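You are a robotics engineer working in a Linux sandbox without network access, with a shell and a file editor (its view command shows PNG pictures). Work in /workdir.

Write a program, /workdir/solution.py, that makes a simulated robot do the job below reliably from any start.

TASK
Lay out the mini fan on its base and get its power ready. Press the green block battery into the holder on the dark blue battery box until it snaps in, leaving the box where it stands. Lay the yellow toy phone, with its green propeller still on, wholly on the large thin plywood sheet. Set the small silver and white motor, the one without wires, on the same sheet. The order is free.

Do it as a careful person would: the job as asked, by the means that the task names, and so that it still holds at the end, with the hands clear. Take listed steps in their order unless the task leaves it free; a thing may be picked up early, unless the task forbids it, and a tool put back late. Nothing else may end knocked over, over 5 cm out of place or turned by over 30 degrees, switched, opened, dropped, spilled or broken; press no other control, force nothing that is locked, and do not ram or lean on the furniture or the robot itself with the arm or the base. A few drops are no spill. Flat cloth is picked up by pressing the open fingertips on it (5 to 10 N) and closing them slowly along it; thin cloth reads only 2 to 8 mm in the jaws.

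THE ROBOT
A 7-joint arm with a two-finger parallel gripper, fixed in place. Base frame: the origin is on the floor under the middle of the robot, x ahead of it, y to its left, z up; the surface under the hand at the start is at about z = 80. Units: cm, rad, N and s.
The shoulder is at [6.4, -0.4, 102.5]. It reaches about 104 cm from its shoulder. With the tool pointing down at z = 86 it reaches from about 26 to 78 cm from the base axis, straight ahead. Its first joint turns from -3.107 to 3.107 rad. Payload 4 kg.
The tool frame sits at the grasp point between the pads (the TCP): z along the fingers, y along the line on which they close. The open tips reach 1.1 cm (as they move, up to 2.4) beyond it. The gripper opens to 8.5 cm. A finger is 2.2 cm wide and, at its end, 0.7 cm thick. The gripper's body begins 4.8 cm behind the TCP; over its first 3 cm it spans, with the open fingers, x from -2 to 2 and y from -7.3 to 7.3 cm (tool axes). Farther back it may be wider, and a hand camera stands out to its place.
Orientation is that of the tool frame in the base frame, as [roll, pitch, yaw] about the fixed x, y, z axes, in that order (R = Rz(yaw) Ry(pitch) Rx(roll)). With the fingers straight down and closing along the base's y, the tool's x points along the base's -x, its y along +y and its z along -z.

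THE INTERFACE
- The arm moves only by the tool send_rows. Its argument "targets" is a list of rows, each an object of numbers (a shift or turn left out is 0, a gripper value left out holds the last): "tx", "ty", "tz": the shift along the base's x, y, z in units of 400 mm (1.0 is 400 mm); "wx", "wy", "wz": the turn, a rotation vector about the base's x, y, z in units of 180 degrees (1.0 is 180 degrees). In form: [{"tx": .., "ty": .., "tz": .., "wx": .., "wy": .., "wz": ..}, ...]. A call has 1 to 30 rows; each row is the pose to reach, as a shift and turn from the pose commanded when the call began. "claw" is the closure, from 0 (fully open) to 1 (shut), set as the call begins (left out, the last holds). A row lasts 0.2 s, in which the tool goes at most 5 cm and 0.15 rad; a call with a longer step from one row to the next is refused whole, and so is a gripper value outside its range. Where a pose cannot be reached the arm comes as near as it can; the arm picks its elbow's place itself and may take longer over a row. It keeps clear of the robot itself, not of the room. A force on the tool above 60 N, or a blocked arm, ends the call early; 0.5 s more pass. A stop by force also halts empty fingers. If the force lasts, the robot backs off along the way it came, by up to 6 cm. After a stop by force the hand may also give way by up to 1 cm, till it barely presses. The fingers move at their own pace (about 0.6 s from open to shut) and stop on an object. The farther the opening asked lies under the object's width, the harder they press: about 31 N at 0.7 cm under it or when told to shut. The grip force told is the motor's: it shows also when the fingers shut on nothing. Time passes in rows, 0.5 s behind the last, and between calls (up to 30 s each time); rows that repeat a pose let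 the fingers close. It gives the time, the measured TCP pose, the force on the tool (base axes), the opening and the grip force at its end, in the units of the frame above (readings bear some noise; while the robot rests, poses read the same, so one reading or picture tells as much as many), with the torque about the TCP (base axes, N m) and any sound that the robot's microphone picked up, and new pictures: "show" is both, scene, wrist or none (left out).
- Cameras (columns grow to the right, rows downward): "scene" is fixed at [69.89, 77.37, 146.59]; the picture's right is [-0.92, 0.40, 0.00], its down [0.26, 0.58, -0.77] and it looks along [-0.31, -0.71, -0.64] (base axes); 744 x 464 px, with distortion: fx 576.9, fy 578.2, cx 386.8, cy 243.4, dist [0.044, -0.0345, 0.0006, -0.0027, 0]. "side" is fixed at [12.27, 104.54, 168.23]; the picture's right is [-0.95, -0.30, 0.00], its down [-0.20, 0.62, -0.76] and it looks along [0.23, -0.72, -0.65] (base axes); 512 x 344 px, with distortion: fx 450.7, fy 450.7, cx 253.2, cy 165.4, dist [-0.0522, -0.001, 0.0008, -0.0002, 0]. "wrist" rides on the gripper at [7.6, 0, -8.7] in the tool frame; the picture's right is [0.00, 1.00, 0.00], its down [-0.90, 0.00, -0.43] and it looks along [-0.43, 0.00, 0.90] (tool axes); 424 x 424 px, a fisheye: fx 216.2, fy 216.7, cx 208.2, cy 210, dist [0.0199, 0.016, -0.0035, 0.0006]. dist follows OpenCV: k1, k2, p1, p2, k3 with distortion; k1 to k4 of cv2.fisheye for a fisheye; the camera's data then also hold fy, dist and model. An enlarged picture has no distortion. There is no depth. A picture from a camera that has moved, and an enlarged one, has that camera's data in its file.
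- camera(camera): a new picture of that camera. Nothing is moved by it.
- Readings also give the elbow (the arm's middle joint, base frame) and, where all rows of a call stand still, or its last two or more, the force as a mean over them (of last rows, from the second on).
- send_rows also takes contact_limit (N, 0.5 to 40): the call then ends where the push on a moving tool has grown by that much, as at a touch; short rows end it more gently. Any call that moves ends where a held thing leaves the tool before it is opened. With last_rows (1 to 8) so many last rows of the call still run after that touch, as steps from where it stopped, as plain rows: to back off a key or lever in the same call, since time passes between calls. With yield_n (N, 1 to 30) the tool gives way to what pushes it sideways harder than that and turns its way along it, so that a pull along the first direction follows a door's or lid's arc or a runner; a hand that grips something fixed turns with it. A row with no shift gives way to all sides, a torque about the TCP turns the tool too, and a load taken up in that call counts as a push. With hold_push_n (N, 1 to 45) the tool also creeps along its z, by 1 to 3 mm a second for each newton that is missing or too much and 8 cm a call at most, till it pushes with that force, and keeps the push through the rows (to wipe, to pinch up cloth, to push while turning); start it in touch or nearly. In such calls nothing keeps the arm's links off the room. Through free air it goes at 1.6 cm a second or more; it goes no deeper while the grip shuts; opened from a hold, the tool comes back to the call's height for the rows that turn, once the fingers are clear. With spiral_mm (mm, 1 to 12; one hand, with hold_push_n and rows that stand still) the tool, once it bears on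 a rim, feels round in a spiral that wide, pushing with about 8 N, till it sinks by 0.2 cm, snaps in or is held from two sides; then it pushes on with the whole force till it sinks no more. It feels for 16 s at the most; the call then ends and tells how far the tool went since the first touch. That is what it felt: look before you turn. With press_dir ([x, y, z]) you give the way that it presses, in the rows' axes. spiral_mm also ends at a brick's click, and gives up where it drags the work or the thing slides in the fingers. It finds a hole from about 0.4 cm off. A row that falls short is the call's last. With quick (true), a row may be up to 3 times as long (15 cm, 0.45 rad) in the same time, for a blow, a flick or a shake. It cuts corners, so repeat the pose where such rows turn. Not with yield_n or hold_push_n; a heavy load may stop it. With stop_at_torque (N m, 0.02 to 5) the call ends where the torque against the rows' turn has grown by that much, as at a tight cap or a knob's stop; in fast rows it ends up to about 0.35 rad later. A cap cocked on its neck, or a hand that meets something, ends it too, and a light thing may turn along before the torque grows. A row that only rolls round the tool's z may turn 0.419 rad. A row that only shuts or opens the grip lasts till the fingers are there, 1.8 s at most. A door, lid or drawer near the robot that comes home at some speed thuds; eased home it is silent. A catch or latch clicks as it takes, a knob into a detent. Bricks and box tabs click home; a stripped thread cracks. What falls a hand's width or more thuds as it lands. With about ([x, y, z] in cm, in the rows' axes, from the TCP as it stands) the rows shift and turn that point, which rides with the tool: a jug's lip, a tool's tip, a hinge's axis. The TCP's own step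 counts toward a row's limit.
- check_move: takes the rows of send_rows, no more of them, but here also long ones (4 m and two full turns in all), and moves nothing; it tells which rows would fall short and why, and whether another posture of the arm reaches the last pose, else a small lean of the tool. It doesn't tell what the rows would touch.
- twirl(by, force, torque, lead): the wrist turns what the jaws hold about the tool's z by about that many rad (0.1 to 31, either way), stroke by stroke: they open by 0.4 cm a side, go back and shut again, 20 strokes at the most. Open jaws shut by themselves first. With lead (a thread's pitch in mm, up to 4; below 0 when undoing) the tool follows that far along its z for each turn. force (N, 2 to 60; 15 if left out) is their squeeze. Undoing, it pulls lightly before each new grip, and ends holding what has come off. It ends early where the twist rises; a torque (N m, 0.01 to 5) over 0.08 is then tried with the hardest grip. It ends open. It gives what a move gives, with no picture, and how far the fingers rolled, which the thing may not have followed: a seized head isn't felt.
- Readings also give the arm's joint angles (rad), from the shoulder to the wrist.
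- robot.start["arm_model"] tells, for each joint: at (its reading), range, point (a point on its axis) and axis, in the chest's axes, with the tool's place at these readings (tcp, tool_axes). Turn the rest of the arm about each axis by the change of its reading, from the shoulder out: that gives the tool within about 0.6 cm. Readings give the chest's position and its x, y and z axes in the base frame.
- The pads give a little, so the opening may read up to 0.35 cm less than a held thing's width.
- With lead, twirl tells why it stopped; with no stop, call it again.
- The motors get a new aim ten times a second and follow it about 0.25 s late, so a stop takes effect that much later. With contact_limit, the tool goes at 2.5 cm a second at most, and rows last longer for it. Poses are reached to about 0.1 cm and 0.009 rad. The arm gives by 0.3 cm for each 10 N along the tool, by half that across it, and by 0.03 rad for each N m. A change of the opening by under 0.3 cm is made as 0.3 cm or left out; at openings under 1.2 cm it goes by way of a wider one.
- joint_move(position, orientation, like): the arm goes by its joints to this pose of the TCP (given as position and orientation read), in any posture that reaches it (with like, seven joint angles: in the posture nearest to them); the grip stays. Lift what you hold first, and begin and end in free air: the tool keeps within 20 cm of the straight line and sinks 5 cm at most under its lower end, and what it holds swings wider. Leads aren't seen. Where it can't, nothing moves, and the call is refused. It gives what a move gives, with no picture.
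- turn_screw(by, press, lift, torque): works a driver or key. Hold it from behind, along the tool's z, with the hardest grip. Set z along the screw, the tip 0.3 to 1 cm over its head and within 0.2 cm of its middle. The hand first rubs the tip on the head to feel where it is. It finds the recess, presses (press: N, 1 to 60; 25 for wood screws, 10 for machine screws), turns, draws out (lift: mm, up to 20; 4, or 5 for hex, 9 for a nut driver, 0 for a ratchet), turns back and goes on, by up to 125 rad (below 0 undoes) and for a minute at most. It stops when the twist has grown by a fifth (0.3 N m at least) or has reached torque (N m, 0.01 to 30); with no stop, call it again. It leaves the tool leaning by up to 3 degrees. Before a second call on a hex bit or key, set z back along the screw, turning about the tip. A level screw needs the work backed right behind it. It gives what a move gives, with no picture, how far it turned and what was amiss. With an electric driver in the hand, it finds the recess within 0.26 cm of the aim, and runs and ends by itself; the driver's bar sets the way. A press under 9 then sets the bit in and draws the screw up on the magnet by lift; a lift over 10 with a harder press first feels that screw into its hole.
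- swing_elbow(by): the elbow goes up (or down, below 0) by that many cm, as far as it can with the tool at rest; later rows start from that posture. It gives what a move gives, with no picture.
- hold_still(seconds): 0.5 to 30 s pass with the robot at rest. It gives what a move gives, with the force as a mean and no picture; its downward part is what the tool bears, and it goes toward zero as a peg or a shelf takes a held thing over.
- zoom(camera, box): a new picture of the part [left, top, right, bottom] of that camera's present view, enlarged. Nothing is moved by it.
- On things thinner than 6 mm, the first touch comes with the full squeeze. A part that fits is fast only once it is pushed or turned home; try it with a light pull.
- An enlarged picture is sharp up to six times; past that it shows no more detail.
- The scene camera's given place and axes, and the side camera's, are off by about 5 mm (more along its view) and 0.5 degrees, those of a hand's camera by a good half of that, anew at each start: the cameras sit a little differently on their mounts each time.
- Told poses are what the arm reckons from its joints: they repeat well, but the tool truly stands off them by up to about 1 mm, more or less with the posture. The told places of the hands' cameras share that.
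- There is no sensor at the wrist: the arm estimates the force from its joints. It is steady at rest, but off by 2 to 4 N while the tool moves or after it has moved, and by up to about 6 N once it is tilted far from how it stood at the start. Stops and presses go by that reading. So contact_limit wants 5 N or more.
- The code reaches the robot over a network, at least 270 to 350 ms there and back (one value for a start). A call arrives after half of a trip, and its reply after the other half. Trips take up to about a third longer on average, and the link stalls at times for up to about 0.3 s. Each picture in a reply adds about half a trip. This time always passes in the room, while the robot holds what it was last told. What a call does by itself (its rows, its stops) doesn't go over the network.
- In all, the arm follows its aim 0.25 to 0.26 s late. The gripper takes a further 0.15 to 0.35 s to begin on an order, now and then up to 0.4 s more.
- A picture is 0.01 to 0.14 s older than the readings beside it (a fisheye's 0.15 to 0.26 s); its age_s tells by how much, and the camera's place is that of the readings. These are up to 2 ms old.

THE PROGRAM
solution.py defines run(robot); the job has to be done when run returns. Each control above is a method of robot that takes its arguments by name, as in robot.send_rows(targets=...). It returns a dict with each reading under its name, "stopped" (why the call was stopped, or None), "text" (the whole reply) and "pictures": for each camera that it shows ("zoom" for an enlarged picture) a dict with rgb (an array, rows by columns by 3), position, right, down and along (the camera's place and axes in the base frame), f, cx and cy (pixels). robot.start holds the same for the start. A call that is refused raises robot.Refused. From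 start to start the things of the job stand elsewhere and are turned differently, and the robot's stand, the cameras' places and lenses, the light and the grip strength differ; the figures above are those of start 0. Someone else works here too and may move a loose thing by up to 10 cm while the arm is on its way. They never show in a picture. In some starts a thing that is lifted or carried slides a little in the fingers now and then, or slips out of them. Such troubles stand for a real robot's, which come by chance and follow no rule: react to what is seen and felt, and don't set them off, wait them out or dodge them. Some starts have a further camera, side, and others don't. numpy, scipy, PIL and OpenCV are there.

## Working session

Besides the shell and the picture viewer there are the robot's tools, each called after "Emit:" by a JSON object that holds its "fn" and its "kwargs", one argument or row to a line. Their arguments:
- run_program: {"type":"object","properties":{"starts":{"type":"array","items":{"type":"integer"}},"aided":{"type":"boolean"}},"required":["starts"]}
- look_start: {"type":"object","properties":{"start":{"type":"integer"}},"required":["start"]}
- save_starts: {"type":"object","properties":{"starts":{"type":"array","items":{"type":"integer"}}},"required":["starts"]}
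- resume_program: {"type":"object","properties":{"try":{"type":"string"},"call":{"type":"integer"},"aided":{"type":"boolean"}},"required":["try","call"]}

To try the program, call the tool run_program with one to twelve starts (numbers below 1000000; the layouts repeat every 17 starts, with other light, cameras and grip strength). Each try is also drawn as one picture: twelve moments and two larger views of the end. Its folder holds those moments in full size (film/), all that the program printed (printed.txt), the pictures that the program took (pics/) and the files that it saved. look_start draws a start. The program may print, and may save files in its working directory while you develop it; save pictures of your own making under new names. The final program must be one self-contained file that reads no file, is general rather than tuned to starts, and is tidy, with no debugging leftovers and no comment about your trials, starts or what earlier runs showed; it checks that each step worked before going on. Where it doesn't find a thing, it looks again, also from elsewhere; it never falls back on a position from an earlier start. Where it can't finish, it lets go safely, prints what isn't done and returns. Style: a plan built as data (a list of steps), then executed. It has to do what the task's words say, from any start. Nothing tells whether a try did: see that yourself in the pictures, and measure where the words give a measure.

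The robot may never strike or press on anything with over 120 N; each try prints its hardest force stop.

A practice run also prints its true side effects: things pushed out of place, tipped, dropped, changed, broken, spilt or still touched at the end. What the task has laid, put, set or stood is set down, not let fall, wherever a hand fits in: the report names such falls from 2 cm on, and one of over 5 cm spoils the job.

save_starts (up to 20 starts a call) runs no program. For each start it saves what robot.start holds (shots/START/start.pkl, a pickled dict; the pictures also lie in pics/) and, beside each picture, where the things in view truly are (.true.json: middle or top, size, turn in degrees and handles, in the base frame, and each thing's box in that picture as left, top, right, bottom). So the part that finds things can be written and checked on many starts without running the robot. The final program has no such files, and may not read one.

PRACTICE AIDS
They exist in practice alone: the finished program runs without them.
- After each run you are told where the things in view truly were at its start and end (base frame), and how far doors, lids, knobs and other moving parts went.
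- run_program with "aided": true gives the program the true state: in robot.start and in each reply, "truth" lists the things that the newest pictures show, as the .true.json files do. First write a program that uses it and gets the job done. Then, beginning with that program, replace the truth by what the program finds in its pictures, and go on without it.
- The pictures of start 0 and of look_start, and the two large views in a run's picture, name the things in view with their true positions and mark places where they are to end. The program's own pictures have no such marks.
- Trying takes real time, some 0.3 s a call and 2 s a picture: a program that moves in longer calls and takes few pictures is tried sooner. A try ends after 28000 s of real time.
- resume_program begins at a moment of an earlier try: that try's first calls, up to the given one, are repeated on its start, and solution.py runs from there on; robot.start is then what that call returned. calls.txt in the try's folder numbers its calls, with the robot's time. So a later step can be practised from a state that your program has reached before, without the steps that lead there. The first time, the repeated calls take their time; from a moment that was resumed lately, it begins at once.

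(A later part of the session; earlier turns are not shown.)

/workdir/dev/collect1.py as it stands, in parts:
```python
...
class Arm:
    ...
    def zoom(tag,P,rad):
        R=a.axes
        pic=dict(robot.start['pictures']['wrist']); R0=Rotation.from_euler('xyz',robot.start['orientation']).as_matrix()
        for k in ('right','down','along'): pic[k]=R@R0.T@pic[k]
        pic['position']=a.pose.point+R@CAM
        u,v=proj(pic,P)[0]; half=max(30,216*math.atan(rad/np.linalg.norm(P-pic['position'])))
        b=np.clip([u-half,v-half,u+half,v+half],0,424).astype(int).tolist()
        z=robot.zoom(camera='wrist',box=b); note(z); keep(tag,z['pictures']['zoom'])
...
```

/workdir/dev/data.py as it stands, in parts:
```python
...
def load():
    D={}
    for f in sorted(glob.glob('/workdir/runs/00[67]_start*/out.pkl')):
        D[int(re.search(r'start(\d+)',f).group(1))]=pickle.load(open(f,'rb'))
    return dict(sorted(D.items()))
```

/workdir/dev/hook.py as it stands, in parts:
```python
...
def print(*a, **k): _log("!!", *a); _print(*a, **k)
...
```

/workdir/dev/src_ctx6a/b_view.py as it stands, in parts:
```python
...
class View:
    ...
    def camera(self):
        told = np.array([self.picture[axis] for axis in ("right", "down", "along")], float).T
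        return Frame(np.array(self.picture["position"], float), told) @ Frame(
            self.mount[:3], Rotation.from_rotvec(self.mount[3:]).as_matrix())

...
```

```bash
cd /workdir && sed -n 960,1424p solution.py
```

```text
    source: Frame  # the thing's frame where it was picked up
    first_hold: Frame  # the thing's frame in the tool's when it was picked up ...
    hold: Frame  # ... and when it was last seen


class Hand:
    """Picks things up, carries them low over the bench and sets them down."""

    def __init__(self, arm, bench):
        self.arm, self.bench = arm, bench
        self.load = None
        self.failed = []  # the tool's poses in grasps that did not work

    def difficulty(self, tool, approach):
        """The cost of bringing the tool to a pose by way of the approach's pose."""
        arm = self.arm
        cost = arm.strain(tool) + arm.strain(approach(tool)) + arm.effort(tool)
        return cost + self.bench.crowding(tool) if cost < math.inf else cost

    def choose_goal(self, hold, goals, approach):
        """The cost and the tool's pose for the easiest of the thing's (cost, frame) goals."""
        grip, cheapest = hold.inverse(), (math.inf, None)
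        for cost, goal in sorted(goals, key=lambda goal: goal[0]):
            if cost >= cheapest[0]:
                break
            cost += self.difficulty(goal @ grip, approach)
            if cost < cheapest[0]:
                cheapest = (cost, goal @ grip)
        return cheapest

    def goal(self, goals, approach):
        """The tool's pose with the load at the easiest of its goals."""
        return best([self.choose_goal(self.load.hold, goals, approach)],
                    f"no place for the {self.load.thing.name} is within reach")

    def choose_grasp(self, frame, grasps, goals, approach):
        def failures(tool):
            """How often the fingers failed at about this place, closing along the same line."""
            return sum(tool.distance(other) < 3.0 and abs(tool.axes[:, 1] @ other.axes[:, 1]) > 0.9
                       for other in self.failed)

        options = [(grasp.cost + 4.0 * failures(grasp.tool) + self.difficulty(grasp.tool, self.arm.cleared), grasp)
                   for grasp in grasps]
        return best(((cost + self.choose_goal(grasp.tool.inverse() @ frame, goals, approach)[0], grasp)
                     for cost, grasp in options if cost < math.inf), "no grasp is within reach")

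    def close_in(self, thing, grasps_of, goals, approach):
        """Brings the open fingers just over the thing, checking its place on the way; gives the grasp."""
        arm, bench = self.arm, self.bench
        frame = bench.places[thing]
        for _ in range(4):
            grasp = self.choose_grasp(frame, grasps_of(frame), goals, approach)
            arm.rise()
            for height in (arm.cleared(grasp.tool).origin[2] - grasp.tool.origin[2], 3.2):
                arm.go(grasp.tool.moved(height * UP))
                frame = frame if grasp.blind else bench.sight(thing, frame.origin)
                if not frame:
                    raise Setback(f"the {thing.name} is no longer where it was")
                planned = grasp.tool
                grasp = min(grasps_of(frame), key=lambda new: new.tool.distance(planned) + 10 * new.tool.angle(planned))
                if grasp.tool.distance(planned) > 0.8 or grasp.tool.angle(planned) > 0.2:
                    break
            else:
                arm.set_opening(grasp.width + 2 * GAP)
                arm.go(grasp.tool.moved(3.0 * UP))
                return grasp
        raise Setback(f"the {thing.name} does not keep its place")

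    def pick(self, thing, grasps_of, goals, approach):
        """Grips the thing, last seen a moment ago, in a way that also suits one of its goals."""
        arm = self.arm
        grasp = self.close_in(thing, grasps_of, goals, approach)
        if all(arm.feel_down(grasp.tool.origin[2], 0.4, force) > 0.25 for force in (6.0, 9.0)):
            self.failed.append(grasp.tool)
            raise Setback(f"the fingers met something beside the {thing.name}")
        arm.set_opening(0.0)
        widths = [grasp.width] if thing is BATTERY else thing.size[1:]  # the others may lie on either side
        if min(abs(arm.opening - width) for width in widths) > 0.45:
            self.failed.append(grasp.tool)
            raise Setback(f"the fingers did not close on the {thing.name}")
        frame = self.bench.places[thing]
        twist = wrap(arm.pose.yaw - grasp.tool.yaw)
        hold = arm.pose.inverse() @ replace(frame, axes=about_z(twist) @ frame.axes)
        hold = hold.moved([0.0, -hold.origin[1], 0.0])
        self.load = Load(thing, arm.opening, arm.pose @ hold, hold, hold)

    @property
    def holding(self):
        return self.load is not None and abs(self.arm.opening - self.load.width) < 0.5

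    def check_load(self):
        if not self.holding:
            raise Setback(f"the {self.load.thing.name} slipped out of the fingers")

    def overhang(self, tool):
        """The share of the ground round the load, with the tool at this pose, that other things take."""
        bench, spot = self.bench, tool.outward(self.load.hold.origin)
        if bench.is_over(SHEET, spot):
            return float(any(bench.is_over(other, spot, 3.0) for other in {PHONE, MOTOR} - {self.load.thing}))
        return float(np.mean(~bench.bare_mat(np.r_[spot[:2], self.arm.table] + grid(3.0, 1.0))))

    def way(self, goal):
        """The poses toward the goal, bowed aside if the load then passes over fewer things."""
        arm = self.arm
        straight = arm.route(goal, step=2.5)
        swell = np.outer(np.sin(np.linspace(0.0, math.pi, len(straight) + 1)[1:]),
                         np.cross(UP, goal.origin - arm.pose.origin))
        options = []
        for bow in (0.0, -0.15, 0.15, -0.3, 0.3):
            poses = [pose.moved(bow * aside) for pose, aside in zip(straight, swell)]
            costs = [self.overhang(pose) + 0.1 * min(arm.strain(pose), 1000.0) for pose in poses]
            options.append((np.mean(costs) + 0.1 * abs(bow), poses))
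        return best(options, "there is no way to carry the load")

    def lift(self, height):
        if height > 0.2:
            self.arm.go(self.arm.pose.moved(height * UP), step=2.5)
            self.check_load()

    def carry(self, goal, short_of=None):
        """Lifts the load, no higher than need be, and takes it over the goal or up to the thing short_of."""
        arm, bench, load = self.arm, self.bench, self.load
        climb = goal.origin[2] - arm.pose.origin[2]
        self.lift(climb)
        way = list(itertools.takewhile(lambda pose: not bench.is_over(short_of, pose.outward(load.hold.origin), 3.5),
                                       self.way(goal.moved(max(-climb, 0.0) * UP))))
        tall = [bench.places[thing].origin for thing in (BOX, BATTERY)
                if load.thing is not BATTERY and thing in bench.places]
        if tall and any(distance_to(load.thing, pose @ load.hold, np.array(tall)) < 5.5 for pose in way):
            self.lift(3.5)
            way = [pose.moved(3.5 * UP) for pose in way]
        arm.trace(way)
        self.check_load()

    def release(self, gap=GAP):
        """Takes any push off the load, opens the fingers and lifts the hand clear."""
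        arm, load = self.arm, self.load
        if arm.upward_force > 7.0:
            arm.shift(GIVE * (arm.upward_force - 3.0) * UP)
        self.bench.places[load.thing] = arm.pose @ load.hold
        arm.set_opening(load.width + 2 * gap)
        self.load = None
        arm.rise()
        arm.set_opening(FULL_OPENING)

    def set_down(self, goal):
        """Lowers the load from over the goal until it rests, and lets go."""
        arm = self.arm
        arm.go(goal.moved(SLIDE * UP))
        above = arm.feel_down(goal.origin[2] - 0.9, 0.2) - 0.9
        if above > 0.25 and self.holding:  # an early touch is only believed when it is felt again
            above = arm.feel_down(goal.origin[2] - 0.9, 0.15) - 0.9
        self.check_load()
        if above > SLIDE - 0.2:
            raise Setback(f"something is in the way under the {self.load.thing.name}")
        self.release()

    def recover(self):
        """Puts a load back where it came from, or notes where it was lost, and clears the hand."""
        arm = self.arm
        if self.holding:
            source = self.load.source @ self.load.hold.inverse()
            with suppress(Setback):
                self.carry(source.moved(4.7 * UP))
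                self.set_down(source)
        if self.holding:
            arm.feel_down(arm.table + TIP, 0.3, 8.0)
            self.release()
        if self.load:
            self.bench.places[self.load.thing] = arm.pose @ self.load.hold
            self.load = None
        elif arm.opening > 0.5:
            arm.set_opening(arm.opening + GAP)
        arm.rise()
        arm.set_opening(FULL_OPENING)


# --------------------------------------------------------------------------- the job

WELL = np.array([0.0, 1.15, 0.0])  # the holder's mouth in the frame of the box's top
WELL_DEPTH = 1.23  # how far the battery's foot is under the top when it has snapped in
ON_CATCH, ON_RIM = 0.5, 0.95  # how much higher it stands before the snap, and if it has missed
HOVER = WELL_DEPTH + SLIDE
FIRM_HOLD = 1.15  # after a longer slide the pads hold too little of the battery to push it home
AFTER_GRIPPING, AFTER_CARRYING = (0.5, 0.3, 0.01), (0.01, 0.05, 1.0)  # its likely shift ahead, aside and up


def seats(box):
    """The battery's two frames when it is home in the holder."""
    return [(0.0, box @ Frame.level(WELL + (BATTERY_FOOT - WELL_DEPTH) * UP, turn)) for turn in (0.0, math.pi)]


def past_the_well(tool):
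    """From the tool's pose with the battery home: one from which the camera sees the box's print."""
    return tool.moved(about_z(tool.yaw) @ [3.5, 0.0, HOVER])


def over(tool):
    return tool.moved(3.0 * UP)


class Job:
    def __init__(self, robot):
        self.arm = Arm(robot)
        self.camera = Camera(self.arm)
        self.bench = Bench(self.arm, self.camera)
        self.hand = Hand(self.arm, self.bench)
        self.snapped = False

    # ---- the battery

    def work_on_battery(self):
        """Does what the battery needs next, according to where it is found."""
        bench = self.bench
        if BATTERY in bench.places and bench.is_over(BOX, bench.places[BATTERY].origin, 1.5):
            box = bench.inspect(BOX, bench.places[BOX].origin)  # no search: the battery may hide its print
        else:
            box = bench.find(BOX)
        if box and self.battery_in_holder(box):
            self.press_battery()
        elif is_upright(bench.find(BATTERY)):
            self.insert_battery()
        else:
            self.stand_battery_up()

    def battery_in_holder(self, box):
        (_, seat), _ = seats(box)
        shape = Silhouette(self.bench.last_view, seat.origin)
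        for height in (0.0, ON_CATCH, ON_RIM):
            expected = seat.moved(height * UP)
            score, battery = shape.fit(expected.moved, np.zeros(3), np.array([0.5, 0.5, 0.02]), seat.origin[2])
            if score > BATTERY.sure and battery.distance(expected) < 0.6:
                self.bench.places[BATTERY] = battery
                return True
        return False

    def upright_grasps(self, battery):
        foot = battery.origin[2] - BATTERY_FOOT
        grasps = [Grasp.at(np.r_[battery.origin[:2], foot + 3.7], foot + 2.35, battery.yaw + quarter * math.pi / 2,
                           lean, BATTERY.size[(quarter + 1) % 2], 0.0 if quarter % 2 else 0.4)
                  for quarter in range(4) for lean in (*LEANS, -0.52, 0.52, 0.65, 0.8)]
        return self.with_clutter(grasps, 2.0, ["teal"])

    def fallen_grasps(self, battery):
        """Grasps across the lying battery that suit standing it up, and others that can only move it."""
        heading = math.atan2(*-battery.axes[1::-1, 2])
        width, height = BATTERY.size[1::-1] if abs(battery.axes[2, 0]) > 0.7 else BATTERY.size[:2]
        length, tip_height = BATTERY.size[2] + TERMINAL_LENGTH, battery.origin[2] - height / 2 + 0.25
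        grasps = [Grasp.at(battery.outward([0.0, 0.0, shift]), tip_height, heading + turn, lean, width,
                           0.2 * abs(shift - 0.5))
                  for turn, lean in ((0, 0.0), (0, 0.5), (0, 0.6), (math.pi, 0.0), (math.pi, -0.8), (math.pi, -0.95))
                  for shift in (0.5, 1.2, -0.3)]
        grasps += [Grasp.at(battery.outward([0.0, 0.0, -TERMINAL_LENGTH / 2]), tip_height,
                            heading + quarter * math.pi / 2, lean, length if quarter % 2 else width, 1.0)
                   for quarter in range(4) for lean in (0.0, -0.5, 0.5, -0.8, 0.8, -1.0)]
        on_box = battery.origin[2] > self.arm.table + BOX.size[2]
        return self.with_clutter([replace(grasp, blind=abs(grasp.tool.lean) > 0.3) for grasp in grasps],
                                 14.0, ["teal", "navy"] if on_box else ["teal"])

    def with_clutter(self, grasps, weight, harmless):
        return [replace(grasp, cost=grasp.cost + weight * grasp.clutter(self.bench.last_view, ["mat", *harmless]))
                for grasp in grasps]

    def stand_battery_up(self):
        """Stands the fallen battery on its terminals or, failing that, lays it where this is easier."""
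        hand, spot, battery = self.hand, self.bench.free_spot(7.0), self.bench.find(BATTERY)
        if is_upright(battery):
            return
        reluctance = 6.0 if np.linalg.norm(battery.origin - spot) > 4.0 else 30.0
        goals = [(0.0, resting(UPRIGHT, spot[2], [*spot[:2], yaw])) for yaw in np.arange(16) * math.pi / 8]
        goals += [(reluctance, resting(stance, spot[2], [*spot[:2], yaw]))  # terminals toward the robot or aside
                  for stance in (ON_FACE, ON_EDGE, ON_EDGE @ about_z(math.pi)) for yaw in np.linspace(-1.6, 1.6, 5)]
        hand.pick(BATTERY, self.fallen_grasps, goals, over)
        goal = hand.goal(goals, over)
        hand.carry(over(goal))
        hand.set_down(goal)

    def insert_battery(self):
        arm, bench, hand = self.arm, self.bench, self.hand
        hand.pick(BATTERY, self.upright_grasps, seats(bench.places[BOX]), past_the_well)
        self.check_hold(AFTER_GRIPPING)
        home = self.aim_battery().origin[2]
        arm.sounds = ""
        on_rim = all(arm.touch(home, force) > ON_CATCH + 0.1 for force in (7.0, 12.0))
        hand.check_load()
        if on_rim:
            arm.feel_for_hole(12.0)
        self.push_until_snap((16.0, 28.0))
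        above = arm.touch(home, 6.0)  # backing off from the push, the hand may have lifted the box
        hand.check_load()
        if not self.snapped and above > (ON_CATCH + ON_RIM) / 2:
            raise Setback("the battery did not find the holder")
        hand.release(gap=0.4)

    def look_at_hold(self, doubt):
        """Notes how the battery sits in the fingers; tells whether it was made out."""
        load = self.hand.load
        view = self.camera.close_view(self.arm.pose.outward(load.hold.origin) - 1.5 * UP, 3.3)
        score, hold = held_battery_fit(view, load.hold, doubt)
        if score < BATTERY.sure:
            return False
        self.hand.load = replace(load, hold=hold)
        if hold.distance(load.first_hold) > FIRM_HOLD:
            raise Setback("the battery has slid in the fingers and needs a new grip")
        return True

    def check_hold(self, doubt):
        if not self.look_at_hold(doubt):
            raise Setback("the battery sits askew in the fingers")

    def home_pose(self):
        return self.hand.goal(seats(self.bench.places[BOX]), past_the_well)

    def aim_battery(self):
        """Brings the battery right over the holder; gives the tool's pose with the battery home."""
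        arm, bench, hand = self.arm, self.bench, self.hand
        hand.carry(past_the_well(self.home_pose()), short_of=BOX)
        self.look_at_hold(AFTER_CARRYING)  # hanging lower than is thought, it would catch on the box
        for _ in range(3):
            before = bench.places[BOX]
            hand.carry(past_the_well(self.home_pose()))
            box = bench.sight(BOX, before.origin, 2.0)
            if not box:
                raise Setback("the battery box is no longer where it was")
            if box.distance(before) < 0.7:
                break
        arm.go(self.home_pose().moved(HOVER * UP))
        hand.check_load()
        self.check_hold(AFTER_CARRYING)
        home = self.home_pose()
        arm.go(home.moved((WELL_DEPTH + 0.9) * UP))
        return home

    def push_until_snap(self, forces):
        """From the touch, pushes down with each of the forces in turn, until the snap is heard."""
        lowest = self.arm.pose.origin[2] - ON_CATCH - 0.3
        for force in forces:
            if "snap" not in self.arm.sounds:
                self.arm.feel_down(lowest - GIVE * force, 0.15, force)
        self.snapped = "snap" in self.arm.sounds

    def press_battery(self):
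        """Presses on the top of the battery in the holder with the shut fingertips."""
        arm = self.arm
        (_, seat), _ = seats(self.bench.places[BOX])
        top = seat.origin + BATTERY.size[2] / 2 * UP
        poses = [Grasp.at(top, top[2], seat.yaw + quarter * math.pi / 2, lean, 0.0).tool
                 for quarter in range(4) for lean in (0.0, 0.17, 0.35, 0.52, 0.65, 0.8)]
        home = best(((self.hand.difficulty(pose, over) + 2.0 * pose.lean, pose) for pose in poses),
                    "the battery's top is out of reach")
        arm.travel(over(home))
        arm.set_opening(0.0)
        arm.go(home.moved(1.8 * UP))
        arm.sounds = ""
        above = arm.touch(home.origin[2], 7.0)
        self.push_until_snap((20.0, 32.0, 40.0))
        self.snapped = self.snapped or -0.35 < above < ON_CATCH / 3  # then it was home already
        arm.shift(3.0 * UP)
        arm.set_opening(FULL_OPENING)
        if not self.snapped and above > (ON_CATCH + ON_RIM) / 2 and is_upright(self.bench.find(BATTERY)):
            self.insert_battery()

    # ---- the phone and the motor

    def lies_on_sheet(self, thing):
        """Looks closely where the thing was left and where else the sheet seems to bear it."""
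        bench = self.bench
        sheet = bench.find(SHEET)
        look = MOTOR_ON_SHEET if thing is MOTOR else thing
        score, seen = outline_fit(look, bench.last_view, sheet.origin + thing.level * UP, 10.0)
        for lead in (bench.places.get(thing), seen if score > 0.6 * thing.sure else None):
            if lead and margin_on(sheet, thing, lead) > 0.0 and bench.inspect(thing, lead.origin):
                return margin_on(sheet, thing, bench.places[thing]) > 0.4
        return False

    def spots_on_sheet(self, thing):
        """The (cost, frame) of places on the sheet, well inside it and apart from the other thing."""
        places = self.bench.places
        sheet, other = places[SHEET], MOTOR if thing is PHONE else PHONE
        if thing is PHONE:
            middle = Frame.level([-sum(PHONE.span[:2]) / 2, 0.0, 0.0])
            choices = [(0.3 * abs(abs(y) - 2.8) + abs(x) / 4 + abs(skew), Frame.level([x, y, 0], turn + skew) @ middle)
                       for x in (-1, 0, 1) for y in (-3.6, -2.8, -1.5, 0, 1.5, 2.8, 3.6)
                       for turn in (0, math.pi) for skew in (-0.3, 0, 0.3)]
        else:
            choices = [(0.0, Frame.level([x, y, 0], yaw)) for x in (-5, -2.5, 0, 2.5, 5) for y in (-4.6, -3.8, 3.8, 4.6)
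                       for yaw in np.linspace(0, math.tau, 12, endpoint=False)]
        spots = []
        for cost, local in choices:
            frame = (sheet @ local).moved(thing.level * UP)
            margin, apart = margin_on(sheet, thing, frame), 9.0
            if other in places and self.bench.is_over(SHEET, places[other].origin):
                phone, motor = (frame, places[other]) if thing is PHONE else (places[other], frame)
                apart = distance_to(PHONE, phone, motor.origin)
            if margin > 1.0 and apart > 2.8:
                spots.append((cost + max(2.2 - margin, 0) ** 2 + max(4.2 - apart, 0) ** 2, frame))
        return spots

    def lying_grasps(self, thing, frame):
        shifts, tint = ((1.0, 2.2, -0.2), "yellow") if thing is PHONE else ((0.1,), "metal")
        grasps = [Grasp.at(frame.outward([shift, 0.0, 0.0]), frame.origin[2] - thing.level + 0.3,
                           frame.yaw + turn, lean, thing.size[1], 0.3 * abs(shift - shifts[0]))
                  for shift in shifts for turn in (0.0, math.pi) for lean in LEANS]
        return self.with_clutter(grasps, 6.0, [tint])

    def lay_on_sheet(self, thing):
        bench, hand = self.bench, self.hand
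        bench.find(thing)
        spots = self.spots_on_sheet(thing)
        hand.pick(thing, partial(self.lying_grasps, thing), spots, over)
        goal = hand.goal(spots, over)
        hand.carry(over(goal))
        view, points = self.camera.wide_view(), bench.places[SHEET].outward(grid(6.5, 0.5) * [1.4, 1.0, 1.0])
        if np.mean(view.sample(view.tints["mat"], points) * view.shows(points)) > 0.06:
            raise Setback("the sheet is no longer where it was")
        hand.set_down(goal)


# --------------------------------------------------------------------------- the plan

@dataclass(frozen=True)
class Step:
    name: str
    is_done: Callable
    do: Callable


PLAN = [
    Step("survey the bench and calibrate the camera",
         lambda job: job.bench.calibrated, lambda job: job.bench.survey()),
    Step("press the battery into the holder until it snaps in",
         lambda job: job.snapped, lambda job: job.work_on_battery()),
    Step("lay the phone on the sheet",
         lambda job: job.lies_on_sheet(PHONE), lambda job: job.lay_on_sheet(PHONE)),
    Step("set the motor on the sheet",
         lambda job: job.lies_on_sheet(MOTOR), lambda job: job.lay_on_sheet(MOTOR)),
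]
ATTEMPTS = 12


def carry_out(step, job):
    """Does the step until its check holds, or the attempts are used up; tells whether it holds."""
    for attempt in range(ATTEMPTS + 1):
        try:
            if job.arm.strayed and job.bench.calibrated:
                job.bench.unfold_arm()
            if step.is_done(job):
                return True
            if attempt < ATTEMPTS:
                step.do(job)
        except (Setback, ValueError, cv2.error) as setback:  # the last two come from unusable pictures
            print(f"Setback in '{step.name}': {setback}")
            with suppress(Setback):
                job.hand.recover()
    return False


def run(robot):
    job = Job(robot)
    for _ in range(2):  # the second pass makes sure that the later steps have undone nothing
        undone = [step for step in PLAN if not carry_out(step, job)]
    with suppress(Setback):
        job.arm.travel(Frame.tool(*OVERVIEWS[0][1]))
    for step in undone:
        print(f"Not done: {step.name}")
```

```bash
cd /workdir && cat dev/ends.py; ls runs/029_start3036/film runs/029_start3036/pics | head -80; sed -n 90,140p runs/029_start3036/calls.txt; cat dev/hook.py | head -120
```

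```text
import sys,glob
from PIL import Image, ImageDraw
run=sys.argv[1]; fs=sorted(glob.glob(f'/workdir/runs/{run}_*/film.png'))
W=Image.new('RGB',(400*4,400*((len(fs)+3)//4)))
for i,f in enumerate(fs):
    im=Image.open(f).convert('RGB').crop((760,600,1160,1000)); ImageDraw.Draw(im).text((4,4),f.split('/')[-2],fill='white'); W.paste(im,(400*(i%4),400*(i//4)))
W.save('/workdir/dev/o.png')
runs/029_start3036/film:
00_0s.png
01_34s.png
02_46s.png
03_63s.png
04_82s.png
05_92s.png
06_121s.png
07_137s.png
08_164s.png
09_192s.png
10_213s.png
11_242s.png

runs/029_start3036/pics:
000_scene.json
000_scene.png
000_side.json
000_side.png
000_wrist.json
000_wrist.png
005_wrist.json
005_wrist.png
008_wrist.json
008_wrist.png
010_wrist.json
010_wrist.png
013_zoom.json
013_zoom.png
015_zoom.json
015_zoom.png
018_zoom.json
018_zoom.png
020_zoom.json
020_zoom.png
023_zoom.json
023_zoom.png
025_zoom.json
025_zoom.png
029_zoom.json
029_zoom.png
032_zoom.json
032_zoom.png
034_zoom.json
034_zoom.png
037_zoom.json
037_zoom.png
043_zoom.json
043_zoom.png
047_zoom.json
047_zoom.png
049_zoom.json
049_zoom.png
052_zoom.json
052_zoom.png
068_zoom.json
068_zoom.png
070_zoom.json
070_zoom.png
073_zoom.json
073_zoom.png
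075_zoom.json
075_zoom.png
084_wrist.json
084_wrist.png
093_zoom.json
093_zoom.png
095_zoom.json
095_zoom.png
098_zoom.json
098_zoom.png
101_zoom.json
101_zoom.png
103_zoom.json
103_zoom.png
105_zoom.json
105_zoom.png
114_wrist.json
114_wrist.png
127_zoom.json
90 191.8 s camera
91 193.0 s send_rows
92 196.8 s send_rows
93 198.7 s send_rows
94 200.5 s send_rows
95 202.5 s send_rows
96 207.5 s send_rows
97 211.6 s send_rows
98 213.3 s joint_move
99 218.2 s send_rows
100 220.2 s send_rows
101 220.4 s zoom
102 222.7 s send_rows
103 223.1 s zoom
104 225.9 s send_rows
105 226.2 s zoom
106 228.4 s send_rows
107 228.7 s zoom
108 231.0 s send_rows
109 231.4 s zoom
110 234.3 s send_rows
111 234.6 s zoom
112 240.3 s send_rows
113 242.0 s send_rows


# ---- development hook
import pickle, time, traceback
LOG = dict(views=[], truth={}, t0=time.time())
NAMES = {"plywood sheet": "plywood sheet", "toy phone": "toy phone bottle", "spare motor": "spare motor",
         "battery box": "battery box", "block battery": "green"}
def _note(r):
    for t in r.get("truth") or []:
        n = t["name"]
        if n == "rechargeable block battery":
            others = LOG.setdefault("others", [])
            if "green" not in LOG["truth"] or LOG.get("t", 0) < 14:
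                if t.get("tilt"): others.append(t["centre"]); continue
            if any(np.linalg.norm(np.subtract(t["centre"], o)) < 0.5 for o in others): continue
            n = "green"
        LOG["truth"][n] = t
_F = open("log.txt", "w"); _print = print
def _log(*a): _print(f"[{LOG.get('n',0):3d} {LOG.get('t',0):3.0f}]", *a, file=_F, flush=True)
def print(*a, **k): _log("!!", *a); _print(*a, **k)
def _r(v, k=2): return np.round(np.asarray(v, float), k).tolist()
_call = Arm.call
def call(self, control, **kw):
    if "n" not in LOG: _note(self.robot.start)
    LOG["n"] = LOG.get("n", 0) + 1
    r = _call(self, control, **kw); _note(r); LOG["t"] = self.reading.get("time_s", 0)
    LOG.setdefault("joints", []).append(self.reading["joint angles"])
    if VERBOSE or r.get("stopped") or r.get("heard"):
        if control == "send_rows" and (VERBOSE or "contact_limit" not in kw or r.get("heard")):
            _log("   rows", len(kw["targets"]), _r(r["position"]), "F", _r(r["wrist_force"], 0), "w", r["gripper_width"], r.get("heard") or "", (r.get("stopped") or "")[:110])
    for name, pic in (r.get("pictures") or {}).items():
        LOG["views"].append(dict(n=LOG["n"], pic=pic, position=self.reading["position"], orientation=self.reading["orientation"], width=self.opening, truth=dict(LOG["truth"])))
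    return r
Arm.call = call
def _err(thing, frame):
    t = LOG["truth"].get(NAMES[thing.name])
    if not t: return ""
    return f"err {_r(frame.origin[:2] - t['centre'][:2])} yaw {math.degrees(wrap(2*(frame.yaw - math.radians(t['yaw'])))/2):.1f} tilt {t['tilt']}"
def _wrap(name, tell):
    f = globals()[name]
    def g(*a, **k):
        out = f(*a, **k); tell(out, *a)
        if LOG["views"]: LOG["views"][-1].setdefault("fits", []).append((name, getattr(a[0], "name", ""), out[0], out[1].origin, out[1].axes))
        return out
    globals()[name] = g
_wrap("outline_fit", lambda o, th, *a: _log("fit", th.name, round(o[0], 2), _r(o[1].origin, 1), round(o[1].yaw, 2), _err(th, o[1])))
_wrap("loose_battery_fit", lambda o, *a: _log("fit battery", round(o[0], 2), _r(o[1].origin, 1), "upright" if is_upright(o[1]) else "LYING", _err(BATTERY, o[1])))
_wrap("held_battery_fit", lambda o, v, h, d: _log("held", round(o[0], 2), _r(o[1].origin - h.origin), _err(BATTERY, v.tool @ o[1]), 'dz', round((v.tool @ o[1]).origin[2] - 0.18 - LOG['truth'].get('green', {'centre': [0,0,0]})['centre'][2], 2)))
def _method(cls, name, tell):
    f = getattr(cls, name)
    def g(self, *a, **k):
        out = f(self, *a, **k); tell(self, out, *a); return out
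    setattr(cls, name, g)
_method(Bench, "survey", lambda s, o: (LOG.update(mount=s.camera.mount, table=s.arm.table), _log("calib", _r(s.camera.mount, 3), round(s.arm.table, 2), "back", s.arm.bench_back)))
_method(Hand, "pick", lambda s, o, th, *a: _log("PICKED", th.name, _r(s.arm.pose.origin), "head", round(s.arm.pose.yaw, 2), "lean", round(s.arm.pose.lean, 2), "w", s.arm.opening, "F", s.arm.reading["gripper_force"]))
_method(Arm, "feel_down", lambda s, o, *a: _log("  felt", round(o, 2), "z", round(s.pose.origin[2], 2), "F", _r(s.reading["wrist_force"], 0), "stop" if s.reading["stopped"] else ""))
_method(Job, "push_until_snap", lambda s, o, *a: _log("pushed", s.snapped, round(s.arm.pose.origin[2], 2)))
_method(Bench, "unfold_arm", lambda s, o: _log("UNFOLD", _r(s.arm.reading["joint angles"], 1)))
_method(Job, "battery_in_holder", lambda s, o, b: _log("in holder", o))
_method(Silhouette, "fit", lambda s, o, f, g, *a: a and np.ndim(a[0]) == 1 and a[0][-1] == 0.02 and o[0] and _log("  seat fit", round(o[0], 2), _r(o[1].origin - f(g).origin)))
_method(Hand, "goal", lambda s, o, *a: _log("goal", _r(o.origin), "head", round(o.yaw, 2), "lean", round(o.lean, 2)))
def _lies(s, o, th):
    P = s.bench.places
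    if o: _log("ON SHEET", th.name, "margin", round(margin_on(P[SHEET], th, P[th]), 2))
_method(Job, "lies_on_sheet", _lies)
import os
_TEST = globals().get("TEST", "")
if "drop" in _TEST:
    _carry = Hand.carry
    def carry(self, goal, **k_):
        if self.load.thing is BATTERY and not LOG.get("dropped"):
            LOG["dropped"] = True
            rng = np.random.default_rng(int(1000 * abs(self.bench.places[BOX].origin[0])) + SEED)
            share = rng.uniform(0.3, 0.9); p = self.arm.pose
            self.arm.go(p.moved((goal.origin[2] - p.origin[2]) * UP), 2.5)
            w = self.way(goal); self.arm.trace(w[:max(1, int(share * len(w)))]); p = self.arm.pose
            self.arm.go(Frame(p.origin, Rotation.from_rotvec(0.25 * unit(np.r_[rng.normal(size=2), 0])).as_matrix() @ p.axes), 2.5)
            _log("DROP at", round(share, 2)); self.arm.set_opening(5.0); self.check_load()
        _carry(self, goal, **k_)
    Hand.carry = carry
if "lose" in _TEST:
    _carry2 = Hand.carry
    def carry2(self, goal, **k_):
        th = self.load.thing
        if th is not BATTERY and not LOG.get("lost" + th.name):
            LOG["lost" + th.name] = True
            rng = np.random.default_rng(int(1000 * abs(self.bench.places[SHEET].origin[0])) + SEED + len(th.name))
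            p = self.arm.pose
            self.arm.go(p.moved((goal.origin[2] - p.origin[2]) * UP), 2.5)
            route = self.arm.route(goal, 1.0)
            d = rng.uniform(0, 12); k = max([0] + [i for i, q in enumerate(route) if q.distance(goal) > d])
            self.arm.go(route[k], 2.5)
            p = self.arm.pose
            self.arm.go(Frame(p.origin, Rotation.from_rotvec(0.2 * unit(np.r_[rng.normal(size=2), 0])).as_matrix() @ p.axes), 2.5)
            _log("!! DROP: at", round(d, 1)); self.arm.set_opening(6.0); self.check_load()
        _carry2(self, goal, **k_)
    Hand.carry = carry2
if "onbox" in _TEST:
    _carry4 = Hand.carry
    def carry4(self, goal, **k_):
        if self.load.thing is BATTERY and not LOG.get("dropped"):
            LOG["dropped"] = True
            rng = np.random.default_rng(int(1000 * abs(self.bench.places[BOX].origin[0])) + SEED)
            p = self.arm.pose
            self.arm.go(p.moved((goal.origin[2] - p.origin[2]) * UP), 2.5)
            w = self.way(goal); d = rng.uniform(-3, 9)
            k = max([0] + [i for i, q in enumerate(w) if q.distance(goal) > d]); self.arm.trace(w[:k + 1]); p = self.arm.pose
            self.arm.go(Frame(p.origin, Rotation.from_rotvec(0.15 * unit(np.r_[rng.normal(size=2), 0])).as_matrix() @ p.axes), 2.5)
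            _log("!! DROP: at", round(d, 1)); self.arm.set_opening(5.0); self.check_load()
        _carry4(self, goal, **k_)
    Hand.carry = carry4
_carry3 = Hand.carry
def carry3(self, goal, **k_):
    try: _carry3(self, goal, **k_)
    finally:
        if self.arm.pose.origin[2] - goal.origin[2] > 1: _log("!! HIGH: high carry", self.load.thing.name)
Hand.carry = carry3
_way = Hand.way
def way(self, goal):
    t0 = time.process_time(); w = _way(self, goal); t1 = time.process_time(); st = self.arm.route(goal, 2.5)
```

View /workdir/runs/029_start3036/film.png

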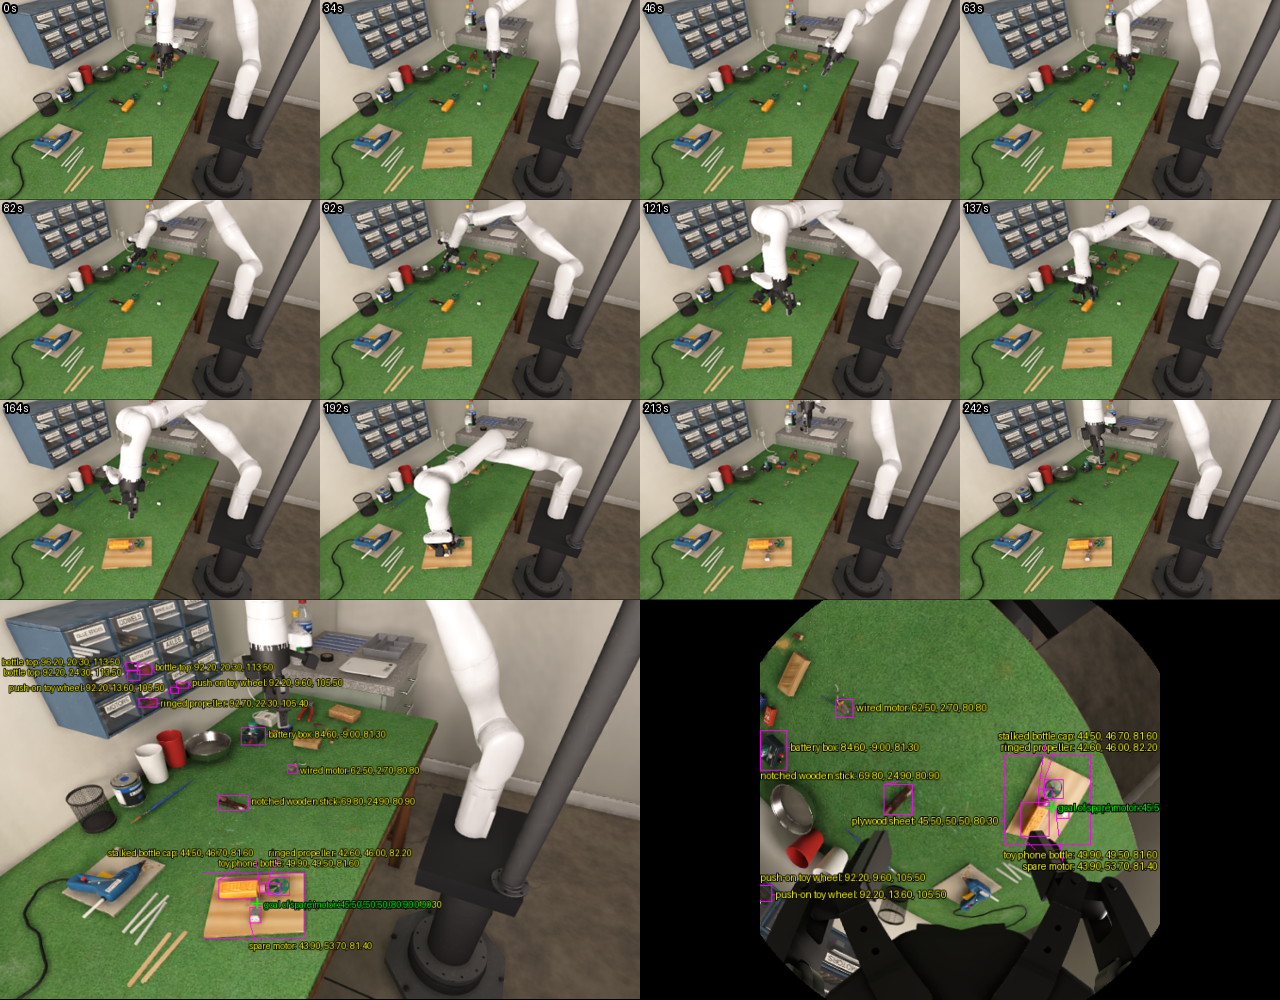

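```bash
cd /workdir && md5sum solution.py runs/029_start3036/solution.py runs/028_start3001/solution.py && cp solution.py dev/final_solution.py && python - <<'E'
import json,glob
f=sorted(glob.glob('shots/*/pics/000_wrist.true.json')+glob.glob('shots/*/*/*wrist.true.json'))[0]
d=json.load(open(f)); print(f); print(type(d)); 
L=d if isinstance(d,list) else next(v for v in d.values() if isinstance(v,list))
for t in L[:4]: print(t)
E
for r in 028_start3002 028_start3004 028_start3006 028_start3008 028_start3010 029_start3014 029_start3019 029_start3036 029_start250001 029_start987654; do echo $r $(tail -1 runs/$r/calls.txt); done
```

```text
e2a4fa925dfb945fbcc4860dddf7e22e  solution.py
e2a4fa925dfb945fbcc4860dddf7e22e  runs/029_start3036/solution.py
e2a4fa925dfb945fbcc4860dddf7e22e  runs/028_start3001/solution.py
shots/0/pics/000_wrist.true.json
<class 'dict'>
{'name': 'battery box', 'centre': [65.3, 6.8, 81.3], 'size': [6.6, 5.7, 2.6], 'yaw': -160.0, 'tilt': 0, 'foot_top_z': [80.0, 82.6], 'box': [253, 238, 282, 272]}
{'name': 'toy phone bottle', 'centre': [56.8, 29.7, 81.0], 'size': [2.1, 3.4, 9.6], 'yaw': 87.0, 'tilt': 90, 'foot_top_z': [80.0, 82.1], 'box': [346, 213, 376, 230]}
{'name': 'plywood sheet', 'centre': [42.2, 36.3, 80.3], 'size': [20.0, 15.0, 0.6], 'yaw': -111.0, 'tilt': 0, 'foot_top_z': [80.0, 80.6], 'box': [344, 107, 427, 207]}
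{'name': 'spare motor', 'centre': [42.0, 20.8, 80.8], 'size': [1.6, 2.0, 2.9], 'yaw': -90.0, 'tilt': 90, 'foot_top_z': [80.0, 81.6], 'box': [336, 152, 351, 164]}
028_start3002 112 219.9 s send_rows
028_start3004 105 199.2 s send_rows
028_start3006 105 180.6 s send_rows
028_start3008 209 413.8 s send_rows
028_start3010 104 208.3 s send_rows
029_start3014 149 289.6 s send_rows
029_start3019 158 312.3 s send_rows
029_start3036 113 242.0 s send_rows
029_start250001 107 214.9 s send_rows
029_start987654 120 232.2 s send_rows
```

```bash
cd /workdir && cat > solution.py <<'E'
import numpy as np
def run(robot):
    for cam in ("wrist", "scene"):
        r = robot.camera(camera=cam)
        for t in r["truth"]:
            if t["name"] == "battery box":
                l, tp, rt, b = t["box"]
                h, w = r["pictures"][cam]["rgb"].shape[:2]
                cx, cy = np.clip((l + rt) // 2, 30, w - 31), np.clip((tp + b) // 2, 30, h - 31)
                z = robot.zoom(camera=cam, box=[int(cx - 30), int(cy - 30), int(cx + 30), int(cy + 30)])
                for u in z["truth"]:
                    if "battery" in u["name"] and np.hypot(u["centre"][0] - t["centre"][0], u["centre"][1] - t["centre"][1]) < 5:
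                        print(cam, u["name"], u["centre"], u["yaw"], u["tilt"])
E
```

```text
(no output)
```

Emit:
{"fn": "resume_program", "kwargs": {
  "try": "029_start3036",
  "call": 113,
  "aided": true
}}

```text
start 3036: the program crashed; ended at 243 s after 1 calls; force stops 0; side effects: none; picture: runs/030_start3036/film.png
truly, at the start (base frame, cm): battery box middle [84.7, -8.0, 81.3], turned -176.0 degrees; toy phone bottle middle [61.8, 24.7, 81.0], turned 87.0 degrees; plywood sheet middle [45.5, 50.5, 80.3], turned 27.0 degrees; spare motor middle [47.0, 15.8, 80.8], turned -90.0 degrees; rechargeable block battery middle [49.0, 3.0, 82.4], turned -90.0 degrees; ringed propeller middle [61.9, 16.6, 81.6], turned -90.0 degrees; stalked bottle cap middle [62.1, 18.6, 81.0], turned 89.0 degrees; wired motor middle [62.5, 2.7, 80.8], turned 90.0 degrees; notched wooden stick middle [69.8, 24.9, 80.9], turned -90.0 degrees; sawn pine block middle [65.0, -13.5, 81.0], turned 5.0 degrees
truly, at the end (base frame, cm): battery box middle [84.6, -9.0, 81.3], turned -176.0 degrees; toy phone bottle middle [49.9, 49.5, 81.6], turned -74.0 degrees; plywood sheet middle [45.5, 50.5, 80.3], turned 27.0 degrees; spare motor middle [43.9, 53.7, 81.4], turned 19.0 degrees; notched wooden stick middle [69.8, 24.9, 80.9], turned -90.0 degrees; ringed propeller middle [42.6, 46.0, 82.2], turned -154.0 degrees; stalked bottle cap middle [44.5, 46.7, 81.6], turned 24.0 degrees; wired motor middle [62.5, 2.7, 80.8], turned 90.0 degrees; bottle top middle [92.2, 24.3, 113.5], turned -90.0 degrees; bottle top middle [92.2, 20.3, 113.5], turned -90.0 degrees; ringed propeller middle [92.7, 22.3, 105.4], turned -90.0 degrees; push-on toy wheel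 middle [92.2, 13.6, 105.5], turned -90.0 degrees; push-on toy wheel middle [92.2, 9.6, 105.5], turned -90.0 degrees; bottle top middle [96.2, 20.3, 113.5], turned -90.0 degrees; middle second parts cabinet drawer middle [96.5, 22.3, 114.7], slid to 0.0 (shut 0.0, open 12.5); bottom second parts cabinet drawer middle [96.5, 22.3, 107.0], slid to 0.0 (shut 0.0, open 12.5)
truly, parts that move: middle second parts cabinet drawer slides from 0 (shut) to 125 (open) mm: 0 at the start, 0 to 0 on the way, 0 at the end; bottom right parts cabinet drawer slides from 0 (shut) to 125 (open) mm: 0 at the start, 0 to 0 on the way, 0 at the end; middle right parts cabinet drawer slides from 0 (shut) to 125 (open) mm: 0 at the start, 0 to 0 on the way, 0 at the end; glue gun trigger slides from 0 (shut) to 12 (open) mm: -0 at the start, -0 to -0 on the way, -0 at the end; bottom second parts cabinet drawer slides from 0 (shut) to 125 (open) mm: 0 at the start, 0 to 0 on the way, 0 at the end; glue gun switch slides from 0 (shut) to 8 (open) mm: 8 at the start, 8 to 8 on the way, 8 at the end
Traceback (most recent call last):
  File "solution.py", line 7, in run
    l, tp, rt, b = t["box"]
                   ~^^^^^^^
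KeyError: 'box'
```

```bash
cd /workdir && cat > solution.py <<'E'
import numpy as np
def run(robot):
    for cam in ("wrist", "scene"):
        r = robot.camera(camera=cam)
        p = r["pictures"][cam]
        for t in r["truth"]:
            if t["name"] == "battery box":
                d = np.array(t["centre"]) + [0, 0, 2] - p["position"]
                x, y, z = (d @ np.array(p[k]) for k in ("right", "down", "along"))
                rad = np.hypot(x, y)
                s = np.arctan2(rad, z) / rad if cam == "wrist" else 1 / z
                h, w = p["rgb"].shape[:2]
                cx, cy = np.clip(p["cx"] + p["f"] * s * x, 30, w - 31), np.clip(p["cy"] + p["f"] * s * y, 30, h - 31)
                q = robot.zoom(camera=cam, box=[int(cx - 30), int(cy - 30), int(cx + 30), int(cy + 30)])
                for u in q["truth"]:
                    if "battery" in u["name"] and np.hypot(u["centre"][0] - t["centre"][0], u["centre"][1] - t["centre"][1]) < 5:
                        print(cam, u["name"], u["centre"], u.get("yaw"), u.get("tilt"))
E
```

```text
(no output)
```

Emit:
{"fn": "resume_program", "kwargs": {
  "try": "029_start3036",
  "call": 113,
  "aided": true
}}

```text
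start 3036: the program ran to its end; ended at 244 s after 4 calls; force stops 0; side effects: none; picture: runs/031_start3036/film.png
truly, at the start (base frame, cm): battery box middle [84.7, -8.0, 81.3], turned -176.0 degrees; toy phone bottle middle [61.8, 24.7, 81.0], turned 87.0 degrees; plywood sheet middle [45.5, 50.5, 80.3], turned 27.0 degrees; spare motor middle [47.0, 15.8, 80.8], turned -90.0 degrees; rechargeable block battery middle [49.0, 3.0, 82.4], turned -90.0 degrees; ringed propeller middle [61.9, 16.6, 81.6], turned -90.0 degrees; stalked bottle cap middle [62.1, 18.6, 81.0], turned 89.0 degrees; wired motor middle [62.5, 2.7, 80.8], turned 90.0 degrees; notched wooden stick middle [69.8, 24.9, 80.9], turned -90.0 degrees; sawn pine block middle [65.0, -13.5, 81.0], turned 5.0 degrees
truly, at the end (base frame, cm): battery box middle [84.6, -9.0, 81.3], turned -176.0 degrees; toy phone bottle middle [49.9, 49.5, 81.6], turned -74.0 degrees; plywood sheet middle [45.5, 50.5, 80.3], turned 27.0 degrees; spare motor middle [43.9, 53.7, 81.4], turned 19.0 degrees; notched wooden stick middle [69.8, 24.9, 80.9], turned -90.0 degrees; ringed propeller middle [42.6, 46.0, 82.2], turned -154.0 degrees; stalked bottle cap middle [44.5, 46.7, 81.6], turned 24.0 degrees; wired motor middle [62.5, 2.7, 80.8], turned 90.0 degrees; bottle top middle [92.2, 24.3, 113.5], turned -90.0 degrees; bottle top middle [92.2, 20.3, 113.5], turned -90.0 degrees; ringed propeller middle [92.7, 22.3, 105.4], turned -90.0 degrees; push-on toy wheel middle [92.2, 13.6, 105.5], turned -90.0 degrees; push-on toy wheel middle [92.2, 9.6, 105.5], turned -90.0 degrees; bottle top middle [96.2, 20.3, 113.5], turned -90.0 degrees; middle second parts cabinet drawer middle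 [96.5, 22.3, 114.7], slid to 0.0 (shut 0.0, open 12.5); bottom second parts cabinet drawer middle [96.5, 22.3, 107.0], slid to 0.0 (shut 0.0, open 12.5)
truly, parts that move: middle second parts cabinet drawer slides from 0 (shut) to 125 (open) mm: 0 at the start, 0 to 0 on the way, 0 at the end; bottom second parts cabinet drawer slides from 0 (shut) to 125 (open) mm: 0 at the start, 0 to 0 on the way, 0 at the end
wrist battery box [84.6, -9.0, 81.3] -176.0 0
scene battery box [84.6, -9.0, 81.3] -176.0 0
```

```bash
cd /workdir && ls runs/031_start3036/pics && python - <<'E'
from PIL import Image
import glob
fs=sorted(glob.glob('runs/031_start3036/pics/*zoom.png'))[-2:]
W=Image.new('RGB',(1200,600))
for i,f in enumerate(fs): W.paste(Image.open(f).convert('RGB').resize((600,600)),(600*i,0))
W.save('dev/o.png')
E
```

```text
144_wrist.json
144_wrist.png
145_zoom.json
145_zoom.png
146_scene.json
146_scene.png
147_zoom.json
147_zoom.png
```

View /workdir/dev/o.png

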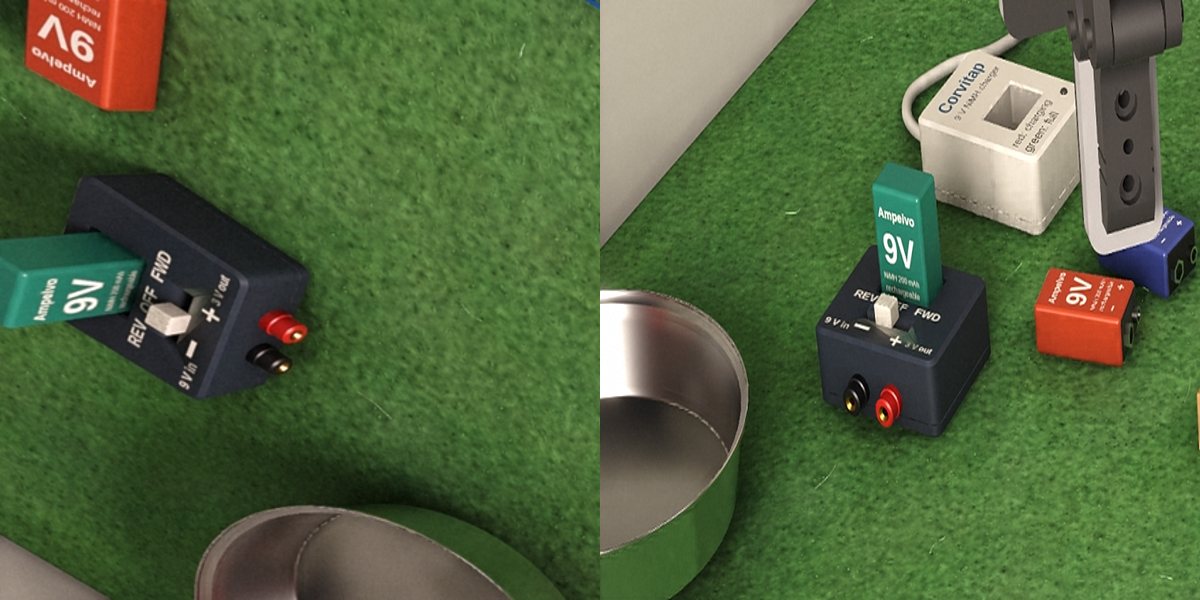

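```bash
cd /workdir && cat > solution.py <<'E'
import numpy as np
def run(robot):
    r = robot.camera(camera="wrist")
    box = next(np.array(t["centre"]) for t in r["truth"] if t["name"] == "battery box")
    at = np.array(robot.start["position"])
    for dx, dy in ((-8, 4), (-8, -10)):
        goal = np.array([min(box[0] + dx, 66), box[1] + dy, 100.0])
        n = int(np.linalg.norm(goal - at) / 4) + 1
        r = robot.send_rows(targets=[dict(zip(("tx", "ty", "tz"), ((goal - at) / 40 * (i + 1) / n).tolist())) for i in range(n)], show="wrist")
        at = goal
        seen = [u for u in r["truth"] if u["name"] == "rechargeable block battery" and np.hypot(*(np.array(u["centre"]) - box)[:2]) < 5]
        for u in seen:
            print("BATTERY", u["centre"], u.get("yaw"), "tilt", u.get("tilt"), "box", box)
        if seen:
            return
E
```

```text
(no output)
```

Emit:
{"fn": "resume_program", "kwargs": {
  "try": "029_start3036",
  "call": 113,
  "aided": true
}}

```text
start 3036: the program ran to its end; ended at 245 s after 2 calls; force stops 0; side effects: none; picture: runs/032_start3036/film.png
truly, at the start (base frame, cm): battery box middle [84.7, -8.0, 81.3], turned -176.0 degrees; toy phone bottle middle [61.8, 24.7, 81.0], turned 87.0 degrees; plywood sheet middle [45.5, 50.5, 80.3], turned 27.0 degrees; spare motor middle [47.0, 15.8, 80.8], turned -90.0 degrees; rechargeable block battery middle [49.0, 3.0, 82.4], turned -90.0 degrees; ringed propeller middle [61.9, 16.6, 81.6], turned -90.0 degrees; stalked bottle cap middle [62.1, 18.6, 81.0], turned 89.0 degrees; wired motor middle [62.5, 2.7, 80.8], turned 90.0 degrees; notched wooden stick middle [69.8, 24.9, 80.9], turned -90.0 degrees; sawn pine block middle [65.0, -13.5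, 81.0], turned 5.0 degrees
truly, at the end (base frame, cm): battery box middle [84.6, -9.0, 81.3], turned -176.0 degrees; toy phone bottle middle [49.9, 49.5, 81.6], turned -74.0 degrees; plywood sheet middle [45.5, 50.5, 80.3], turned 27.0 degrees; spare motor middle [43.9, 53.7, 81.4], turned 19.0 degrees; sawn pine block middle [65.0, -13.5, 81.0], turned 5.0 degrees; wired motor middle [62.5, 2.7, 80.8], turned 90.0 degrees; rechargeable block battery middle [77.3, -14.5, 80.8], turned -78.0 degrees; rechargeable block battery middle [84.6, -10.1, 83.8], turned 4.0 degrees; battery box switch middle [84.5, -7.7, 83.0], slid to -0.0 (shut 0.0, open 0.8); wood offcut middle [58.0, -19.0, 80.5], turned -75.0 degrees; rechargeable block battery middle [76.9, -19.8, 80.8], turned -98.0 degrees; medium push-on pulley middle [92.1, -1.1, 105.5], turned -90.0 degrees; wood offcut middle [67.5, -27.0, 80.4], turned 5.0 degrees; push-on toy wheel middle [92.2, 9.6, 105.5], turned -90.0 degrees; aa battery middle [93.7, -1.7, 113.6], turned 0.0 degrees; aa battery middle [93.7, 0.8, 113.6], turned 0.0 degrees
truly, parts that move: middle second parts cabinet drawer slides from 0 (shut) to 125 (open) mm: 0 at the start, 0 to 0 on the way, 0 at the end; bottom second parts cabinet drawer slides from 0 (shut) to 125 (open) mm: 0 at the start, 0 to 0 on the way, 0 at the end; battery box switch slides from 0 (shut) to 8 (open) mm: -0 at the start, -0 to -0 on the way, -0 at the end
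BATTERY [84.6, -10.1, 83.8] 4.0 tilt 1 box [84.6 -9.  81.3]
```

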